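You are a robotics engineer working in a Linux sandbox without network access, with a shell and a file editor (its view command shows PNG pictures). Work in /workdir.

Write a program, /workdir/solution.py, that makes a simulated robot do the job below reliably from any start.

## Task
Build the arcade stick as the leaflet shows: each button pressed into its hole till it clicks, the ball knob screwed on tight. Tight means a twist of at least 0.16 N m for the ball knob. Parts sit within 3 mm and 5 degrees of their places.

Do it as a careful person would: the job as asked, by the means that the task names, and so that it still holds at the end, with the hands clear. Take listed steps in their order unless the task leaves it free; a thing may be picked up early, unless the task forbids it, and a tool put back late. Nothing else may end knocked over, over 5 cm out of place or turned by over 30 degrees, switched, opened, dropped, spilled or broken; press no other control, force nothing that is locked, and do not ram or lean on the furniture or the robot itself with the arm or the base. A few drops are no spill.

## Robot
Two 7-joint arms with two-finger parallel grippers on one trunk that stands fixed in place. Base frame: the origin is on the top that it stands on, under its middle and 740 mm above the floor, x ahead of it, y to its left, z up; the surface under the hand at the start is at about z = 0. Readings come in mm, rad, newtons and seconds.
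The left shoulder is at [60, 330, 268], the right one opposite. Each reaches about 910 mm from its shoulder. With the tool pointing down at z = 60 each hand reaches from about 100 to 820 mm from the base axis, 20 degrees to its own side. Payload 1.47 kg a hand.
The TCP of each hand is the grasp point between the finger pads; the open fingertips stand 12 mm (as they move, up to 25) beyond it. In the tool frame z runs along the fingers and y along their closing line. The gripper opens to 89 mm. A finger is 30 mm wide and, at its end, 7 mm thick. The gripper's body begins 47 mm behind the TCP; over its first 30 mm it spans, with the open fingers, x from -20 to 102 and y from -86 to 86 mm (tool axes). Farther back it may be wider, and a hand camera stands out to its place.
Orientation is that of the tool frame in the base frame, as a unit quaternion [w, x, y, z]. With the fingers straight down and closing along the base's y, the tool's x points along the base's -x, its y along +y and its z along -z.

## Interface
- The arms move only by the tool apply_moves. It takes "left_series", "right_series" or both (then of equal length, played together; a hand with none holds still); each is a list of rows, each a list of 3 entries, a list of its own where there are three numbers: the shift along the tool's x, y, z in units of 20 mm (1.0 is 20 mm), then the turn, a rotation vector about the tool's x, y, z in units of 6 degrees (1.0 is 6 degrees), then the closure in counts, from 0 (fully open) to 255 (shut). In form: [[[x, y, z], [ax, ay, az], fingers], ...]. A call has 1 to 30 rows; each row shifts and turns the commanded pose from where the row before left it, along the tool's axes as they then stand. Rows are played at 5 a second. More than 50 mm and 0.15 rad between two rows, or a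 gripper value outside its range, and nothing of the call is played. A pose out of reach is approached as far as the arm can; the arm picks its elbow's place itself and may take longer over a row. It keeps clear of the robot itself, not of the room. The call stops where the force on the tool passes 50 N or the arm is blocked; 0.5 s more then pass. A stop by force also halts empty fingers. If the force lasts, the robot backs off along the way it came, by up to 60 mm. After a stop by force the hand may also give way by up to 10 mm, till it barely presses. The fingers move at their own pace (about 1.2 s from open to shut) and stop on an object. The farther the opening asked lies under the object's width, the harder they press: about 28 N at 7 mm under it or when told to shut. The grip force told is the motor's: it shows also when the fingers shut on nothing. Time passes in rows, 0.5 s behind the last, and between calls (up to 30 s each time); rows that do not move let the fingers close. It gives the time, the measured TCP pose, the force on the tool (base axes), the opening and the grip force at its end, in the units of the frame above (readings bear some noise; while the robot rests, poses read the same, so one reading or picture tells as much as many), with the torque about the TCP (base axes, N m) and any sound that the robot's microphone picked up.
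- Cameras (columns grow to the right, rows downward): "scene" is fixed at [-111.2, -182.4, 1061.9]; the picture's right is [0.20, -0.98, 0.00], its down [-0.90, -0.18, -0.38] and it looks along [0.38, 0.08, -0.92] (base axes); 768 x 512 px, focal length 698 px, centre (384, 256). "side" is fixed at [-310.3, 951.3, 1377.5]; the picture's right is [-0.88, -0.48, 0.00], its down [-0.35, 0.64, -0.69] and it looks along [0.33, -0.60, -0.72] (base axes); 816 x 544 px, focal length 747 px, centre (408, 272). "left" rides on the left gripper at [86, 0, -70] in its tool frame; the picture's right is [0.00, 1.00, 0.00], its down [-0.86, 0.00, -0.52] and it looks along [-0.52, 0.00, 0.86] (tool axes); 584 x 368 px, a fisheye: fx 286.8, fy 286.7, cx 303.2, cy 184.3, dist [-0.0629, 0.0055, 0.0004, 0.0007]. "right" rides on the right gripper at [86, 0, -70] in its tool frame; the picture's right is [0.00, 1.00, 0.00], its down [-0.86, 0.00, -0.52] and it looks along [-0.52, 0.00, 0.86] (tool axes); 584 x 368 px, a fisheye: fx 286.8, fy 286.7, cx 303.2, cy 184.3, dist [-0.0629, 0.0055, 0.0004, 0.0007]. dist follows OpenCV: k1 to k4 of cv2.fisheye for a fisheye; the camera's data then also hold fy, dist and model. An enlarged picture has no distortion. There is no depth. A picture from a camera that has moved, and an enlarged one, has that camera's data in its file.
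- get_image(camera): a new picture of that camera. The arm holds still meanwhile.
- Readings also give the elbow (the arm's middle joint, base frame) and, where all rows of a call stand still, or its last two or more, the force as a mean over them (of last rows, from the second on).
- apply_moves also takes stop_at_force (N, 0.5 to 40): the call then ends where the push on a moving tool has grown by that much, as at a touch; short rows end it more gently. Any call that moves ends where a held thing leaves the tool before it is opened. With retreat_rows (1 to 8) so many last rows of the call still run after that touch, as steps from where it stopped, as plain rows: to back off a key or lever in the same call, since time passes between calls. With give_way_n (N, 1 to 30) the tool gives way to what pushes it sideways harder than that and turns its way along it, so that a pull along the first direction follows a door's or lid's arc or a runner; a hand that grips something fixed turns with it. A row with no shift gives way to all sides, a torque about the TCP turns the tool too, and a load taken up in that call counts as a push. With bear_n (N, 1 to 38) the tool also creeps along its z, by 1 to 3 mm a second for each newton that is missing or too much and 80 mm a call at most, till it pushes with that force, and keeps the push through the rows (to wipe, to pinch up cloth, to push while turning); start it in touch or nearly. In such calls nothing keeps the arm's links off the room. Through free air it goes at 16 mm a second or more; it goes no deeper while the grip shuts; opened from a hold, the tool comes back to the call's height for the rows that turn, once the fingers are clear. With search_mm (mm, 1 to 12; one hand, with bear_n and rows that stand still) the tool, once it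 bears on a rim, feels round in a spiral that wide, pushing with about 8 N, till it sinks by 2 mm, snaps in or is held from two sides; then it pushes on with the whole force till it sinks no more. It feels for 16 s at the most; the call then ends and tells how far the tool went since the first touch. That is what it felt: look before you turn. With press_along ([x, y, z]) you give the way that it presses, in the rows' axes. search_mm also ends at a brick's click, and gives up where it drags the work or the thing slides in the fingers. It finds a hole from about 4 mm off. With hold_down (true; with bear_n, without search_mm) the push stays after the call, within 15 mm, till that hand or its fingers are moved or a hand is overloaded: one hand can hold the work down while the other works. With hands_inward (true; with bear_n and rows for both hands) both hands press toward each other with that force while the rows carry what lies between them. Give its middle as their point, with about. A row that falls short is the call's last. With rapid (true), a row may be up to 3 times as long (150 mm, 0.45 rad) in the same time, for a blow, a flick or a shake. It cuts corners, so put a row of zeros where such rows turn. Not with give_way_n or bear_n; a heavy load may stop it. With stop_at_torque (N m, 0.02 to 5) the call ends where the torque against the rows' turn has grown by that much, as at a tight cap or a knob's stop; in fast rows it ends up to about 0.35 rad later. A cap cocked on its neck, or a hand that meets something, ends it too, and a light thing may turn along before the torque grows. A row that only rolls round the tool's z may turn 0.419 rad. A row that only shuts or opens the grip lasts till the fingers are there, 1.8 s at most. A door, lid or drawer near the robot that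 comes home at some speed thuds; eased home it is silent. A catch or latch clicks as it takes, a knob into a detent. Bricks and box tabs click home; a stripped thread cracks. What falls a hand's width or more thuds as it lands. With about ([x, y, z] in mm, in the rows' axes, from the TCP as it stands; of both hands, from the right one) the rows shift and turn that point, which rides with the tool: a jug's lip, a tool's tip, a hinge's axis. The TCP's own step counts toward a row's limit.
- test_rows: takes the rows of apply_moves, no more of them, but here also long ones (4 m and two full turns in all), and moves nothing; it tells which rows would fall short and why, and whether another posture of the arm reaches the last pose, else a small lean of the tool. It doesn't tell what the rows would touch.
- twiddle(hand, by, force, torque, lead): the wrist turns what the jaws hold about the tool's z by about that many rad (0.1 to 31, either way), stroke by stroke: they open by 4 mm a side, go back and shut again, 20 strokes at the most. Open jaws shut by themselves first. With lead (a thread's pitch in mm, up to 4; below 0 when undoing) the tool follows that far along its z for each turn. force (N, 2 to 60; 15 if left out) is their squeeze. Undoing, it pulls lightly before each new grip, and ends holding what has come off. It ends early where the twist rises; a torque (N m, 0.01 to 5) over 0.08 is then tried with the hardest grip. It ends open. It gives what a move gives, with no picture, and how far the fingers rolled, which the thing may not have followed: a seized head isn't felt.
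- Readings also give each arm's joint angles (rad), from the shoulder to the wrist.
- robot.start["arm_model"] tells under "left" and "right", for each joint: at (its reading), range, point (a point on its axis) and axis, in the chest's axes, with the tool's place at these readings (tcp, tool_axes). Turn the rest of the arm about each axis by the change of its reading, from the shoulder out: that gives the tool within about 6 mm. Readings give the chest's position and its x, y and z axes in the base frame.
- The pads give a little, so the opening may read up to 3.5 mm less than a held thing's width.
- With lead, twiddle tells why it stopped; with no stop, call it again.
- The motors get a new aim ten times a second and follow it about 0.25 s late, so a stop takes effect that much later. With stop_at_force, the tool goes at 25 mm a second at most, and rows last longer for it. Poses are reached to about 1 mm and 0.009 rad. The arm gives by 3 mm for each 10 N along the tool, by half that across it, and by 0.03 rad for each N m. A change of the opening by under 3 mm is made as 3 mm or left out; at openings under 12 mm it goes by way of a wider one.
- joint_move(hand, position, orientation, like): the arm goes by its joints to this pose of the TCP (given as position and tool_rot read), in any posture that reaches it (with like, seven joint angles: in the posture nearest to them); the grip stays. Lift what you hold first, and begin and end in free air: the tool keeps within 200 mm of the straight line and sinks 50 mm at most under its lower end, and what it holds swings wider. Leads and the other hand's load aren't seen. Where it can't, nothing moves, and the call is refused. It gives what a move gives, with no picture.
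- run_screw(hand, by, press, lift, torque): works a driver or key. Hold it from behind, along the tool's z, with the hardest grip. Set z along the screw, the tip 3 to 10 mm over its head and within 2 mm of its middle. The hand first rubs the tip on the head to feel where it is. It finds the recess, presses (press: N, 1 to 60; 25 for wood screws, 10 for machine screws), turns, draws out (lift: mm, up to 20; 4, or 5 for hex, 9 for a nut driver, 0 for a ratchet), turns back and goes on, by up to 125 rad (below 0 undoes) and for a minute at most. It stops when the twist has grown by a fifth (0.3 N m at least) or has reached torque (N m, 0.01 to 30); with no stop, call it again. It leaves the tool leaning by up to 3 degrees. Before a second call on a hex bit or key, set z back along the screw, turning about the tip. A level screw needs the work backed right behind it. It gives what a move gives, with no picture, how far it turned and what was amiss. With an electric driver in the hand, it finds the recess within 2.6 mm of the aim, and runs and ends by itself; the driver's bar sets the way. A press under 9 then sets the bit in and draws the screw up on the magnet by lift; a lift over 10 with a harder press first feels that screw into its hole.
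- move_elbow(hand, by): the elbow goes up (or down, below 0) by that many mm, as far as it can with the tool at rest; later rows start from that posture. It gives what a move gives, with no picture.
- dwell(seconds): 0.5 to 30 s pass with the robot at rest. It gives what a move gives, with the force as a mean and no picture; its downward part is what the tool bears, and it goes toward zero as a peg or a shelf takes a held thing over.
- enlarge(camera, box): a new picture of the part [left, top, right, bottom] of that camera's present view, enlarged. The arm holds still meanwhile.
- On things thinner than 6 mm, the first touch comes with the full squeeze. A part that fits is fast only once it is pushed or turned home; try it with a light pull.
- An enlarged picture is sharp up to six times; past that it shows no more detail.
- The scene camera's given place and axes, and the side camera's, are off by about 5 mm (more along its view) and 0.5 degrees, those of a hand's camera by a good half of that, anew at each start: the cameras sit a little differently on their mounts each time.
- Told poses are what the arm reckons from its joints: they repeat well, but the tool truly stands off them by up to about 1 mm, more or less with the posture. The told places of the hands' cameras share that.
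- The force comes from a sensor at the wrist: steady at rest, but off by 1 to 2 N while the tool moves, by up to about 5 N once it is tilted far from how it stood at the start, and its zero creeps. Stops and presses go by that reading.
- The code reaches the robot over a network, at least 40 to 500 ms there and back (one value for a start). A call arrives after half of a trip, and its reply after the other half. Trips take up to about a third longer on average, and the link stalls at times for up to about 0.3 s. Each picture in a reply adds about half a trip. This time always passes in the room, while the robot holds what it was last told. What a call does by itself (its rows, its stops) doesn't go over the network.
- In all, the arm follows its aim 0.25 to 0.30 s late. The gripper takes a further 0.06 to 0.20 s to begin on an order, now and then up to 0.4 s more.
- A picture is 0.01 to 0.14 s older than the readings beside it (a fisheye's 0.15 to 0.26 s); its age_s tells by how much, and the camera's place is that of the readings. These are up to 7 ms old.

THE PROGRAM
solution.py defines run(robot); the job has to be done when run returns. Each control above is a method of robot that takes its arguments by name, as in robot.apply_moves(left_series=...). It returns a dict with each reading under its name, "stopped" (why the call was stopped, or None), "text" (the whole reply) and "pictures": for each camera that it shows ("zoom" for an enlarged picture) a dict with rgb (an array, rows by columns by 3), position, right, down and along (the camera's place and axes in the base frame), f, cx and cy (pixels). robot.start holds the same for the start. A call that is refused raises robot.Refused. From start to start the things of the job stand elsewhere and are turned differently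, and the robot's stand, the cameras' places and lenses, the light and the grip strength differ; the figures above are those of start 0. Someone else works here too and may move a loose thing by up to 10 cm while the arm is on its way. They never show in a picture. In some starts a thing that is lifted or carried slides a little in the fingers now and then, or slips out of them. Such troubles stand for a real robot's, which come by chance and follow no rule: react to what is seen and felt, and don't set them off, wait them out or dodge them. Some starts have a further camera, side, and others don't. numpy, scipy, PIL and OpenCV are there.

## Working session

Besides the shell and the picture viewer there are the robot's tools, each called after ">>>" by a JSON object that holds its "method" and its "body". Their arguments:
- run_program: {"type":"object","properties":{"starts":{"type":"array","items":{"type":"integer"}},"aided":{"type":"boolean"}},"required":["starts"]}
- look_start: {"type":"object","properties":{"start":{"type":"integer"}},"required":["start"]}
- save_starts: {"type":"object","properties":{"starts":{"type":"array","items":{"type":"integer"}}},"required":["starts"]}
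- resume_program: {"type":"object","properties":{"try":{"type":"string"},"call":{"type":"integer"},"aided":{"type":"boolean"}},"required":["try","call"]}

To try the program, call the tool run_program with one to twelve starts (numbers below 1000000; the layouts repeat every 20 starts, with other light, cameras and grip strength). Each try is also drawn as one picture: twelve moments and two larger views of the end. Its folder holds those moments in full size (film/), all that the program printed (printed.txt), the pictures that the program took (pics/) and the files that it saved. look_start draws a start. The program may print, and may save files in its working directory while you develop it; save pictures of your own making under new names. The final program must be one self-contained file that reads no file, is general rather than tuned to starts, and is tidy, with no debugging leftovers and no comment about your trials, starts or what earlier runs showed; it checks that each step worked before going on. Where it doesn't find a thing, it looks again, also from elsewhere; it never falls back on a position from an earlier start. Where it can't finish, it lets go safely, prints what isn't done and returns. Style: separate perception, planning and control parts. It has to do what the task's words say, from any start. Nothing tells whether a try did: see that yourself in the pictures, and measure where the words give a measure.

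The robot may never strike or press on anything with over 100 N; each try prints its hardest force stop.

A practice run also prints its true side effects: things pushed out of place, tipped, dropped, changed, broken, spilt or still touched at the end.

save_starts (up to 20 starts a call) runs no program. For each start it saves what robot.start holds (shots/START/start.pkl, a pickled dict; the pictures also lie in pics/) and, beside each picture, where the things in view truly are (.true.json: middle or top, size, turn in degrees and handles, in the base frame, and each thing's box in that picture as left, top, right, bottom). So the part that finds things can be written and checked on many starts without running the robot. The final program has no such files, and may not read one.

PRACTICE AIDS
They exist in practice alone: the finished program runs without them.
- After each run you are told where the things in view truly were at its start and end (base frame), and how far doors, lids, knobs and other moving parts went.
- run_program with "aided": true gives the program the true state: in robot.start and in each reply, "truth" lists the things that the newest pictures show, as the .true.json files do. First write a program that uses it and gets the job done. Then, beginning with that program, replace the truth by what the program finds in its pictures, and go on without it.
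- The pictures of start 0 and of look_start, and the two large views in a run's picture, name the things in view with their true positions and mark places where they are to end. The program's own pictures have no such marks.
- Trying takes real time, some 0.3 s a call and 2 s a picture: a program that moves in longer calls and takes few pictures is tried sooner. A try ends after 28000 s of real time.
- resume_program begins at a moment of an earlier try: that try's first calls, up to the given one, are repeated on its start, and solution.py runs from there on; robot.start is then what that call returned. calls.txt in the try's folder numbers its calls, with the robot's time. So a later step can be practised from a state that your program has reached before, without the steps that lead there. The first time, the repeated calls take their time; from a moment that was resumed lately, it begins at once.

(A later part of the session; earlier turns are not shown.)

```bash
cd /workdir && wc -l src/*.py && cat build.sh
```

```text
  110 src/00_head.py
  162 src/10_geometry.py
   96 src/20_view.py
  149 src/22_case.py
   96 src/24_parts.py
   76 src/25_edges.py
   58 src/26_washer.py
  113 src/28_locate.py
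  326 src/30_plan.py
  192 src/40_arm.py
  378 src/50_job.py
 1756 total
#!/bin/bash
# with extra files: dev build (keeps note() lines); without: final build (note() lines stripped)
cd /workdir; python3 - "$@" <<'P'
import glob,sys,re
parts=[open(f).read().strip('\n') for f in sorted(glob.glob('src/*.py'))]
text='\n\n\n'.join(parts)+'\n'
open('core.py','w').write(text+'\ndef note(*a): pass\n')
if sys.argv[1:]: text+='\n\n'+'\n\n\n'.join(open(f).read().strip('\n') for f in sys.argv[1:])+'\n'
else: text=re.sub(r'(?m)^ *note\(.*\n','',text)
open('solution.py','w').write(text)
P
python3 -m py_compile solution.py
```

```bash
cd /workdir && cat src/00_head.py src/10_geometry.py src/30_plan.py
```

```text
"""Builds the arcade stick as its leaflet shows.

Order: the red, yellow, green and blue pairs of buttons, then the shaft sleeve,
the dust washer and the ball knob.  Lengths are in mm and forces in newtons;
points are in the base frame unless a name says otherwise.

Sections: the kit, geometry, perception, planning, control, the job.
"""
import itertools
from dataclasses import dataclass

import cv2
import numpy as np
from scipy.ndimage import gaussian_filter, gaussian_filter1d, map_coordinates
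from scipy.optimize import least_squares
from scipy.spatial.transform import Rotation

# =============================================================================
# The kit and the hand
# =============================================================================

# The case, in its own frame: origin under its middle, y from the buttons to the stick.
CASE_HALF = np.array([105.0, 150.0])
PANEL_Z = 52.0
HOLE_RADIUS = 15.0
HOLES = np.array([(x + row, y) for x, y in ((-24, 0), (-10, -37), (-10, -76), (-17, -115))
                  for row in (0, 39)], float)
HOLE_COLOURS = ("red", "red", "yellow", "yellow", "green", "green", "blue", "blue")
SHAFT = (0.0, 88.0)
SHAFT_TOP_Z = 89.0
RING_RADIUS = 36.0          # printed on the panel round the shaft
KEYS = ((83.0, -71.0), (83.0, -93.0), (83.0, -115.0))   # small controls that must not be pressed
SPARE_SPOT = (62.0, 112.0)  # bare panel, where a part can be put down
HOLDER_HALF = np.array([95.0, 65.0])
HOLDER_Z = 20.0
SURFACES = (0.0, HOLDER_Z, PANEL_Z)


@dataclass(frozen=True)
class Kind:
    """A kind of part.  Its shape is a stack of convex turned pieces, each given by
    its profile: pairs of height above the part's foot and radius."""
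    name: str
    colour: str
    pieces: tuple
    levels: tuple           # heights at which its foot can stand
    grip_z: float           # where the fingers press, above its foot
    overlap: float          # how far the fingertips go past that

    @property
    def height(self):
        return self.pieces[-1][-1][0]

    @property
    def radius(self):
        return max(radius for piece in self.pieces for _, radius in piece)


SEATED_Z = 28.0             # a button's foot once it has clicked in
BUTTON_SHAPE = (((0.0, 11.75), (4.5, 14.5), (24.0, 14.5)),
                ((24.0, 16.8), (26.3, 17.0), (27.0, 16.3)),
                ((27.0, 12.5), (29.8, 12.5), (31.3, 11.9), (32.0, 10.3)))
SLEEVE_SHAPE = (((0.0, 6.0), (0.5, 6.5), (26.5, 6.5), (27.0, 6.0)),)
WASHER_SHAPE = (((0.0, 18.9), (1.9, 18.9)), ((1.9, 7.3), (2.0, 7.3)))     # the second piece draws its bore
BALL_SHAPE = (tuple((16.8 - 17.2 * np.cos(angle), 17.2 * np.sin(angle))
                    for angle in np.linspace(np.arccos(16.8 / 17.2), np.pi, 17)),)
BUTTONS = {colour: Kind(f"{colour} button", colour, BUTTON_SHAPE, SURFACES + (4.0, SEATED_Z + 1.2), 25.5, 8.0)
           for colour in HOLE_COLOURS}
SLEEVE = Kind("shaft sleeve", "orange", SLEEVE_SHAPE, SURFACES, 20.0, 8.0)
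WASHER = Kind("dust washer", "black", WASHER_SHAPE, SURFACES + (28.0,), 1.0, 5.0)
BALL = Kind("ball knob", "orange", BALL_SHAPE, SURFACES, 16.8, 11.5)
THREAD_PITCH = 1.0
TIGHT = 0.3                 # N m; the task asks for 0.16 at least


@dataclass(frozen=True)
class Step:
    """A step of the leaflet.  Heights are those of the part's foot."""
    kind: Kind
    place: tuple            # in the case's frame
    rim_z: float            # where it meets its hole or the shaft
    entered_z: float        # under this it has found its way
    home_z: float


STEPS = [Step(BUTTONS[colour], tuple(hole), PANEL_Z, 50.3, SEATED_Z) for colour, hole in zip(HOLE_COLOURS, HOLES)]
STEPS += [Step(SLEEVE, SHAFT, SHAFT_TOP_Z, 87.0, PANEL_Z), Step(WASHER, SHAFT, SHAFT_TOP_Z, 77.5, PANEL_Z),
          Step(BALL, SHAFT, SHAFT_TOP_Z, 87.7, 80.0)]

# Hues (degrees) and the least saturation at each, with the panel as white.
COLOURS = {"red": ((-20, 5, 11), (0.35, 0.35, 0.55)), "orange": ((13, 30), (0.45, 0.72)),
           "yellow": ((35, 44, 60), (0.82, 0.52, 0.52)), "green": ((86, 150), (0.35, 0.35)),
           "blue": ((-154, -114), (0.42, 0.42))}

# The hand, in the tool frame.
CAMERA_PLACE = np.array([86.0, 0.0, -70.0])
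CAMERA_PITCH = 31.1         # degrees between the camera's view and the fingers
FULL_GAP = 88.8
FINGER_HALF_WIDTH = 15.0
FINGER_THICKNESS = 7.0
HAND_BEHIND = 47.0          # where the gripper's body begins
CAMERA_REACH = 102.0


class Trouble(Exception):
    """A step could not be done."""


class NoWay(Trouble):
    """The arm can't get to a pose."""
# =============================================================================
# Geometry
# =============================================================================

UP = np.array([0.0, 0.0, 1.0])
FINGERS_DOWN = np.diag([-1.0, 1.0, -1.0])


def unit(vector):
    return vector / np.linalg.norm(vector, axis=-1, keepdims=True)


def at_height(xy, z):
    xy = np.asarray(xy, float)[..., :2]
    return np.concatenate([xy, np.full(xy.shape[:-1] + (1,), float(z))], axis=-1)


def turn(rotation_vector):
    return Rotation.from_rotvec(rotation_vector).as_matrix()


def turn_vector(matrix):
    return Rotation.from_matrix(matrix).as_rotvec()


def yaw(degrees):
    return turn(np.radians(degrees) * UP)


def bearing(vector):
    return float(np.degrees(np.arctan2(vector[1], vector[0])))


def wrap(degrees):
    return (degrees + 180.0) % 360.0 - 180.0


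def angle_between(a, b):
    return float(np.degrees(np.arctan2(np.linalg.norm(np.cross(a, b)), np.dot(a, b))))


def swing(start, end):
    """The smallest rotation that takes one direction to another."""
    axis = np.cross(start, end)
    if np.linalg.norm(axis) < 1e-9:
        return np.eye(3) if np.dot(start, end) > 0 else FINGERS_DOWN
    return turn(unit(axis) * np.radians(angle_between(start, end)))


def tool_axes(heading, pitch=0.0):
    """Fingers down.  At heading 0 the camera is on the robot's side of the hand;
    a positive pitch swings the fingertips toward the camera's side."""
    return yaw(heading) @ turn([0.0, np.radians(pitch), 0.0]) @ FINGERS_DOWN


def heading_of(axes):
    return bearing(-(swing(axes[:, 2], -UP) @ axes)[:, 0])


def fingertip_reach(gap):
    """How far the fingertips stand beyond the TCP: the fingers swing on 55 mm links."""
    return np.sqrt(55.0 ** 2 - (35.5 - (FULL_GAP - gap) / 2) ** 2) - 30.3


@dataclass
class Pose:
    position: np.ndarray
    axes: np.ndarray

    def to_base(self, points):
        return self.position + np.asarray(points, float) @ self.axes.T

    def to_local(self, points):
        return (np.asarray(points, float) - self.position) @ self.axes

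    def moved(self, shift):
        return Pose(self.position + shift, self.axes)

    def at_z(self, z):
        return Pose(at_height(self.position, z), self.axes)


def finger_solids(pose, gap, thickness=FINGER_THICKNESS):
    """The corners of the two fingers."""
    return [pose.to_base(list(itertools.product((-FINGER_HALF_WIDTH, FINGER_HALF_WIDTH),
                                                (side * gap / 2, side * (gap / 2 + thickness)),
                                                (fingertip_reach(gap) - 50.0, fingertip_reach(gap)))))
            for side in (-1, 1)]


@dataclass
class Block:
    """Something with a rectangular outline that stands on the table."""
    middle: np.ndarray
    heading: float
    half = np.zeros(2)
    top = 0.0

    def to_base(self, xy, z=PANEL_Z):
        return at_height(self.middle + np.asarray(xy, float) @ yaw(self.heading)[:2, :2].T, z)

    def to_local(self, points):
        return (np.asarray(points, float)[..., :2] - self.middle) @ yaw(self.heading)[:2, :2]

    def covers(self, points, margin=0.0):
        return np.all(np.abs(self.to_local(points)) < self.half + margin, axis=-1)


class Case(Block):
    half, top = CASE_HALF, PANEL_Z


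class Holder(Block):
    half, top = HOLDER_HALF, HOLDER_Z


@dataclass
class Part:
    """A part where it is seen; the axis points from its foot to its top."""
    kind: Kind
    middle: np.ndarray
    axis: np.ndarray

    @property
    def foot(self):
        return self.middle - self.axis * self.kind.height / 2

    @property
    def tilt(self):
        return angle_between(self.axis, UP)

    @property
    def grip_point(self):
        """Near its top, or near its foot if it is upside down."""
        return self.middle + (self.kind.grip_z - self.kind.height / 2) * (self.axis if self.tilt < 110.0 else -self.axis)

    def seen_from(self, pose):
        return Part(self.kind, pose.to_local(self.middle), self.axis @ pose.axes)

    def carried_by(self, pose):
        return Part(self.kind, pose.to_base(self.middle), pose.axes @ self.axis)

    def solids(self):
        """For each piece, points on its surface.  What is sunk into a hole is left out."""
        angles = np.radians(np.arange(0, 360, 10.0))
        circle = np.column_stack([np.cos(angles), np.sin(angles)]) @ swing(UP, self.axis)[:, :2].T
        solids = [np.vstack([self.foot + z * self.axis + radius * circle for z, radius in piece])
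                  for piece in self.kind.pieces]
        rims = [z for z in SURFACES if self.tilt < 1.0 and -2.0 < z - self.foot[2] < self.kind.height]
        return [np.maximum(solid, [-np.inf, -np.inf, min(rims, default=-np.inf)]) for solid in solids]

    @property
    def lowest(self):
        return np.vstack(self.solids())[:, 2].min()


def standing(kind, xy, foot_z):
    return Part(kind, at_height(xy, foot_z + kind.height / 2), UP)


def is_button(kind):
    return kind.pieces is BUTTON_SHAPE
# =============================================================================
# Planning
# =============================================================================

INWARD = {"left": 90.0, "right": -90.0}     # the heading with the camera toward the other arm
OUTWARD = {"left": 1.0, "right": -1.0}      # the sign of y on each arm's side
SHOULDER = np.array([60.0, 330.0])          # the left one; the right one is opposite
TRAVEL_Z = 145.0                            # of the TCP
CARRY_Z = 99.0                              # of a carried part's lowest point
CLEAR_AHEAD = 140.0                         # how far beyond the case's middle the table is kept for the kit
UPRIGHT_ROOM = 80.0                         # how far the arm keeps its fingers from the upright under a shoulder
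HAND_ROOM = 180.0                           # how far from there the TCP has to be for the open hand to turn freely
ELBOW_ROOM = 100.0                          # how far an elbow may stand out sideways from its shoulder
MARGINS = ((6.0, 0.0), (1.5, 8.0), (0.3, 20.0))     # between a finger and other things, each with its cost
LEANING = 6.0                               # degrees from which a part has to be stood up
RIGHTING = 18.0                             # degrees up to which a part that is let go falls onto its foot


class ArmModel:
    """An arm's joints, for choosing postures with the elbow up and in.
    Left to itself the elbow may swing out sideways, into the room."""

    def __init__(self, start, side):
        model = start["arm_model"][side]
        chest = Pose(np.asarray(start["chest position"], float), np.transpose(start["chest axes"]))
        self.at = np.array(model["at"])
        self.limits = np.array(model["range"]) + [0.04, -0.04]
        self.points = chest.to_base(model["point"])
        self.axes = unit(np.array(model["axis"]) @ chest.axes.T)
        self.tool = Pose(chest.to_base(model["tcp"]), chest.axes @ np.transpose(model["tool_axes"]))

    def _carried(self, pose, joints):
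        """Where a pose that rides on the arm goes with the first joints at these angles."""
        count = len(joints)
        turns = turn(self.axes[:count] * (joints - self.at[:count])[:, None])
        for point, rotation in zip(self.points[:count][::-1], turns[::-1]):
            pose = Pose(point + rotation @ (pose.position - point), rotation @ pose.axes)
        return pose

    def pose(self, joints):
        return self._carried(self.tool, joints)

    def elbow_out(self, joints):
        """How far the elbow stands out sideways from the shoulder."""
        elbow = self._carried(Pose(self.points[3], np.eye(3)), joints[:3]).position
        return abs(elbow[1]) - abs(self.points[0][1])

    def _solve(self, pose, guess):
        """The joint angles for a pose with the upper arm rolled as in a guess, or None."""
        def errors(free):
            reached = self.pose(np.insert(free, 2, guess[2]))
            return np.append((reached.position - pose.position) / 300.0, turn_vector(reached.axes @ pose.axes.T))

        fit = least_squares(errors, np.delete(guess, 2), method="lm")
        joints = np.insert(fit.x, 2, guess[2])
        joints[6] = np.radians(wrap(np.degrees(joints[6])))
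        inside = np.all((joints > self.limits[:, 0]) & (joints < self.limits[:, 1]))
        return joints if inside and fit.cost < 1e-6 else None

    def posture(self, pose):
        """The joint angles for a pose with the upper arm rolled no more than it takes to keep the elbow in."""
        ahead = np.radians(bearing(pose.position - self.points[0])) * np.sign(self.axes[0] @ UP)
        joints = np.array([ahead, -0.2, 0.0, 2.3, 0.0, 1.0, 0.0])
        to_turn = wrap(heading_of(pose.axes) - heading_of(self.pose(joints).axes))
        joints[6] = np.radians(to_turn) * np.sign(self.axes[6] @ -self.tool.axes[:, 2])
        joints = self._solve(pose, joints)
        while joints is not None and self.elbow_out(joints) > ELBOW_ROOM:
            rolled = [self._solve(pose, joints + roll * np.eye(7)[2]) for roll in (-0.15, 0.15)]
            joints = next((other for other in rolled
                           if other is not None and self.elbow_out(other) < self.elbow_out(joints)), None)
        return joints

    def raised_to_reach(self, pose):
        """The pose, raised if it is so near the shoulder that the arm can't fold for it."""
        raised = (pose.moved(rise * UP) for rise in np.arange(0.0, 200.0, 10.0))
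        return next((pose for pose in raised if self.posture(pose) is not None), None)

    def way(self, start, goal, sag, splits=2):
        """Poses that lead from some joint angles to a goal with the TCP sinking by no more than a sag."""
        poses = [self.pose(joints) for joints in np.linspace(start, self.posture(goal), 9)]
        heights = np.array([pose.position[2] for pose in poses])
        if splits and heights[[0, -1]].min() - heights.min() > sag:
            middle = self.raised_to_reach(poses[4].at_z(heights[[0, -1]].mean()))
            if middle:
                return self.way(start, middle, sag, splits - 1) + self.way(self.posture(middle), goal, sag, splits - 1)
        return [goal]


# ---- poses to look from

def looking_at(target, distance, heading):
    """The tool pose that has the hand camera straight above a point."""
    axes = tool_axes(heading, CAMERA_PITCH)
    return Pose(target + distance * UP - axes @ CAMERA_PLACE, axes)


def parking_pose(side):
    return Pose(np.array([310.0, 410.0 * OUTWARD[side], 260.0]), tool_axes(INWARD[side]))


def case_lookouts(side):
    return [looking_at(np.array([x, y * OUTWARD[side], 0.0]), 420.0, INWARD[side])
            for x, y in ((290.0, 30.0), (290.0, 200.0), (400.0, 100.0))]


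def calibration_poses(side, case):
    """Views of the holes that differ in roll, place, height and pitch."""
    middle = case.to_base(HOLES.mean(axis=0))
    inward = INWARD[side]
    rolls = [Pose(middle + 135.0 * UP, tool_axes(inward * share)) for share in (0.0, 1.0, 2.0)]
    aside = yaw(inward) @ [20.0, 70.0, 0.0]
    shifts = [Pose(middle + 100.0 * UP + aside * [sign, 1.0, 0.0], tool_axes(inward)) for sign in (1, -1)]
    return rolls + shifts + [looking_at(middle, 230.0, inward)]


def part_lookouts(side, case, case_first):
    """Wide views of the holder, the case and the table round them."""
    places = [(0.0, 290.0, 320.0), (0.0, 60.0, 400.0), (0.0, 400.0, 340.0), (-60.0, 180.0, 400.0),
              (0.0, 170.0, 260.0)]
    return [looking_at(case.to_base([x, y * OUTWARD[side]], 0.0), distance, INWARD[side])
            for x, y, distance in (places[1::-1] + places[2:] if case_first else places)]


def from_shoulder(side, place):
    """The level way from an arm's upright to a place."""
    return at_height(place[:2] - SHOULDER * [1.0, OUTWARD[side]], 0.0)


def close_looks(side, place, case):
    """Two poses that show a place from different sides; the second is as nearly over it as the hand has room.
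    Close beside the case the camera is turned away from it."""
    x, y = case.to_local(place)
    beside = 0.0 < y * OUTWARD[side] - CASE_HALF[1] < 30.0
    out = from_shoulder(side, place)
    position = case.to_base([min(x, CLEAR_AHEAD - 40.0), y], max(TRAVEL_Z, place[2] + 85.0))
    over = Pose(position + max(0.0, HAND_ROOM - np.linalg.norm(out)) * unit(out),
                tool_axes(-INWARD[side] if beside else INWARD[side]))
    return [over.moved([-85.0 if x > 25.0 else 85.0, 0.0, 0.0]), over]


def within_reach(side, place, case):
    """Whether a place is in the part of the table where an arm fetches parts."""
    x, y = case.to_local(place)
    return (-230.0 < x < CLEAR_AHEAD + 20.0 and -CASE_HALF[1] < y * OUTWARD[side] < 520.0
            and np.linalg.norm(from_shoulder(side, place)) > UPRIGHT_ROOM)


# ---- grasps

def finger_points(pose, gap):
    """Points round the ends of both fingers and a little way up them."""
    return pose.to_base([(x, side * (gap / 2 + y), fingertip_reach(gap) - back) for side in (-1, 1)
                         for x in np.linspace(-FINGER_HALF_WIDTH, FINGER_HALF_WIDTH, 7)
                         for y, back in ((0.0, 0.0), (FINGER_THICKNESS, 0.0), (12.0, 12.0), (16.0, 28.0))])


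def hand_points(pose, gap):
    """Points on the camera, the knuckles, the gripper's body and the wrist."""
    camera = [(x, y, -HAND_BEHIND) for x in (50.0, 75.0, CAMERA_REACH) for y in (-22.0, 0.0, 22.0)]
    knuckles = [(x, side * (gap / 2 + y), -HAND_BEHIND) for x in (-20.0, 20.0) for side in (-1, 1)
                for y in (0.0, 21.0, 42.0)]
    back = [(-52.0, y, z) for z in (-78.0, -120.0, -170.0, -250.0) for y in (-30.0, 0.0, 30.0)]
    return pose.to_base(camera + knuckles + back)


@dataclass
class Surroundings:
    """What stands round a part that is to be picked up or put down."""
    case: Case
    holders: list
    posts: list             # each a middle, a radius and the height of its top

    def height(self, points, margin):
        """How high things stand within a margin of some points."""
        fixtures = [(self.case.to_base(SHAFT), 6.5, SHAFT_TOP_Z)]
        fixtures += [(self.case.to_base(key), 8.0, PANEL_Z + 10.0) for key in KEYS]
        fixtures += [(SHOULDER * [1.0, sign], UPRIGHT_ROOM, 2 * TRAVEL_Z) for sign in OUTWARD.values()]
        heights = [block.top * block.covers(points, margin) for block in (self.case, *self.holders)]
        heights += [top * (np.linalg.norm(points[:, :2] - middle[:2], axis=1) < radius + margin)
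                    for middle, radius, top in fixtures + self.posts]
        return np.max(heights + [TRAVEL_Z * (self.case.to_local(points)[:, 0] > CLEAR_AHEAD + 10.0)], axis=0)

    def headroom(self, pose, gaps, margin):
        """How far the hand could sink from a pose with its fingers at some openings."""
        fingers = np.vstack([finger_points(pose, gap) for gap in gaps])
        hand = hand_points(pose, max(gaps))
        return min((fingers[:, 2] - self.height(fingers, margin)).min(),
                   (hand[:, 2] - np.maximum(self.height(hand, 12.0), HOLDER_Z)).min() - 6.0)


def posts_of(parts, doubt=0.0):
    """Upright cylinders round the pieces of some parts, taller by a doubt about their heights."""
    return [(part.middle, max(radius for _, radius in piece), part.foot[2] + piece[-1][0] + doubt)
            for part in parts for piece in part.kind.pieces]


@dataclass
class Grasp:
    part: Part
    pose: Pose
    width: float
    cost: float = 0.0

    @property
    def opening(self):
        return max(self.width + 13.0, 28.0)

    def overlap(self, pose):
        """How far the fingertips go past the part's grip point from a pose."""
        return fingertip_reach(self.width) - pose.to_local(self.part.grip_point)[2]

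    def is_like(self, other):
        return (np.linalg.norm(self.pose.position - other.pose.position) < 5.0
                and np.linalg.norm(turn_vector(self.pose.axes @ other.pose.axes.T)) < 0.2)


def approaches(side, part, case):
    """The part, its width, the hand's heading and pitch, and a cost, for each way to come at it.
    Near its own upright the arm has to lean the hand.  A fallen part is best taken with the camera
    toward its top, to be stood up by pitching the hand."""
    kind = part.kind
    if not LEANING < part.tilt < 180.0 - LEANING:
        best = 0.0 if part.tilt < 90.0 else -12.0
        camera_out = wrap(bearing(-from_shoulder(side, part.middle)) - INWARD[side])
        return [(part, 2 * kind.radius, INWARD[side] + change, pitch, abs(change) / 30.0 + abs(pitch - best))
                for change in (*range(-165, 181, 15), camera_out)
                for pitch in (0.0, -4.0, -8.0, -12.0, -16.0, -22.0, -28.0)]
    ends = [part] + ([Part(kind, part.middle, -part.axis)] if kind is SLEEVE else [])
    with_case = wrap(4.0 * (case.heading - bearing(part.axis))) / 4.0
    tries = list(itertools.product((0.0, -10.0, 10.0, -20.0, 20.0, with_case), (-20.0, -10.0, 0.0, 10.0, 20.0)))
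    across = [(end, 2 * kind.radius, bearing(end.axis) + change + skew, pitch, cost + abs(skew) + abs(pitch - best) / 5.0)
              for end in ends for change, best, cost in ((180.0, -20.0, 0.0), (0.0, 0.0, 6.0)) for skew, pitch in tries]
    lengthwise = [(part, kind.height, bearing(part.axis) + change + skew, pitch, 25.0 + abs(skew) + abs(pitch) / 2.0)
                  for change in (-90.0, 90.0) for skew, pitch in tries]
    return across + (lengthwise if abs(part.tilt - 90.0) < 15.0 else [])


def grasps_by_pads(side, part, around):
    """For each approach, grasps that go as deep as what is under the hand allows."""
    kind = part.kind
    for end, width, heading, pitch, cost in approaches(side, part, around.case):
        axes = tool_axes(heading, pitch)
        middle = end.middle if width == kind.height else end.grip_point
        for aside, (margin, risk) in itertools.product(np.linspace(-10.0, 10.0, 9), MARGINS):
            grasp = Grasp(end, Pose(middle - axes @ [aside, 0.0, fingertip_reach(width) - kind.overlap], axes), width)
            room = around.headroom(grasp.pose, (width, grasp.opening), margin)
            grasp.pose = grasp.pose.moved(UP * max(0.0, 1.5 - room))
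            overlap = grasp.overlap(grasp.pose)
            grasp.cost = cost + risk + 2.0 * abs(aside) + 0.5 * (kind.overlap - overlap) + 5.0 * max(0.0, 3.0 - overlap)
            if overlap > -1.0:
                yield grasp


def grasps_by_corners(side, part, around):
    """Grasps of a flat part with the fingers' corners, since their rounded ends would ride over it."""
    width = 2 * part.kind.radius
    for change, pitch, (margin, risk) in itertools.product(range(-165, 181, 15), (58.0, 45.0), MARGINS):
        axes = tool_axes(INWARD[side] + change, pitch)
        pose = Pose(part.foot + 4.0 * UP - axes @ [-FINGER_HALF_WIDTH, 0.0, fingertip_reach(width) - 2.0], axes)
        grasp = Grasp(part, pose, width, abs(change) / 30.0 + risk - pitch)
        if around.headroom(pose, (width, grasp.opening), margin) > 1.5:
            yield grasp


def lies_flat(part):
    return part.kind is WASHER and part.tilt <= LEANING and np.abs(part.foot[2] - SURFACES).min() < 2.0


def grasp_options(side, part, around, failed):
    """The best grasp for each way to hold the hand, the best of all first."""
    options = {}
    for grasp in sorted((grasps_by_corners if lies_flat(part) else grasps_by_pads)(side, part, around),
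                        key=lambda grasp: grasp.cost + 20.0 * sum(grasp.is_like(other) for other in failed)):
        options.setdefault(grasp.pose.axes.tobytes(), grasp)
    return list(options.values())


# ---- placing

def gripped(part, tool):
    """A part in the tool's frame, once the fingers have centred it and turned it square to their pads."""
    held = part.seen_from(tool)
    square = [0.0, 1.0, 0.0] if abs(held.axis[1]) > 0.7 else [1.0, 0.0, 1.0]
    return Part(part.kind, held.middle * [1.0, 0.0, 1.0], held.axis if part.kind is BALL else unit(held.axis * square))


def pitch_to_stand(held):
    """The hand's pitch at which a held part is upright."""
    return bearing([-held.axis[2], held.axis[0]])


def ready_to_fit(part, held):
    """Whether a part that was picked up can go to its place as it is held."""
    return part.tilt <= LEANING or part.kind is WASHER and -15.0 < pitch_to_stand(held) < 62.0


def is_home(part, step):
    return part.foot[2] < step.home_z + 2.5


def carrying_pose(held, foot, heading):
    """The tool pose that stands a held part, given in the tool frame, upright with its foot at a point."""
    axes = tool_axes(heading)
    axes = swing(axes @ held.axis, UP) @ axes
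    return Pose(foot - axes @ held.foot, axes)


def lowest_point(held, tool, gap):
    """The height of the lowest point of a held part and the fingers."""
    return min(held.carried_by(tool.moved(200.0 * UP)).lowest - 200.0, finger_points(tool, gap)[:, 2].min())


def putting_down_poses(side, held, gap, around):
    """Poses in which a held part can be let go on the spare spot, the most useful first:
    standing, or else lying the way in which the hand can take it again to stand it up."""
    options = []
    for heading, pitch in itertools.product((90.0, -90.0, 0.0, 180.0), np.arange(-30.0, 76.0, 2.5)):
        axes = tool_axes(heading, pitch)
        pose = Pose(around.case.to_base(SPARE_SPOT) - axes @ held.middle, axes)
        pose = pose.moved((PANEL_Z - lowest_point(held, pose, gap)) * UP)
        part = held.carried_by(pose)
        costs = [(part.tilt, 0.0, RIGHTING), (abs(part.tilt - 85.0), 150.0 + 50.0 * OUTWARD[side] * part.axis[1], 22.0)]
        cost = min([extra + off for off, extra, leeway in costs if off < leeway] + [300.0 + abs(part.tilt - 85.0)])
        if around.headroom(pose, (gap + 10.0,), 1.5) > -0.5:
            options.append((cost + abs(wrap(heading - INWARD[side])) / 90.0, pose))
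    return [pose for _, pose in sorted(options, key=lambda option: option[0])]
```

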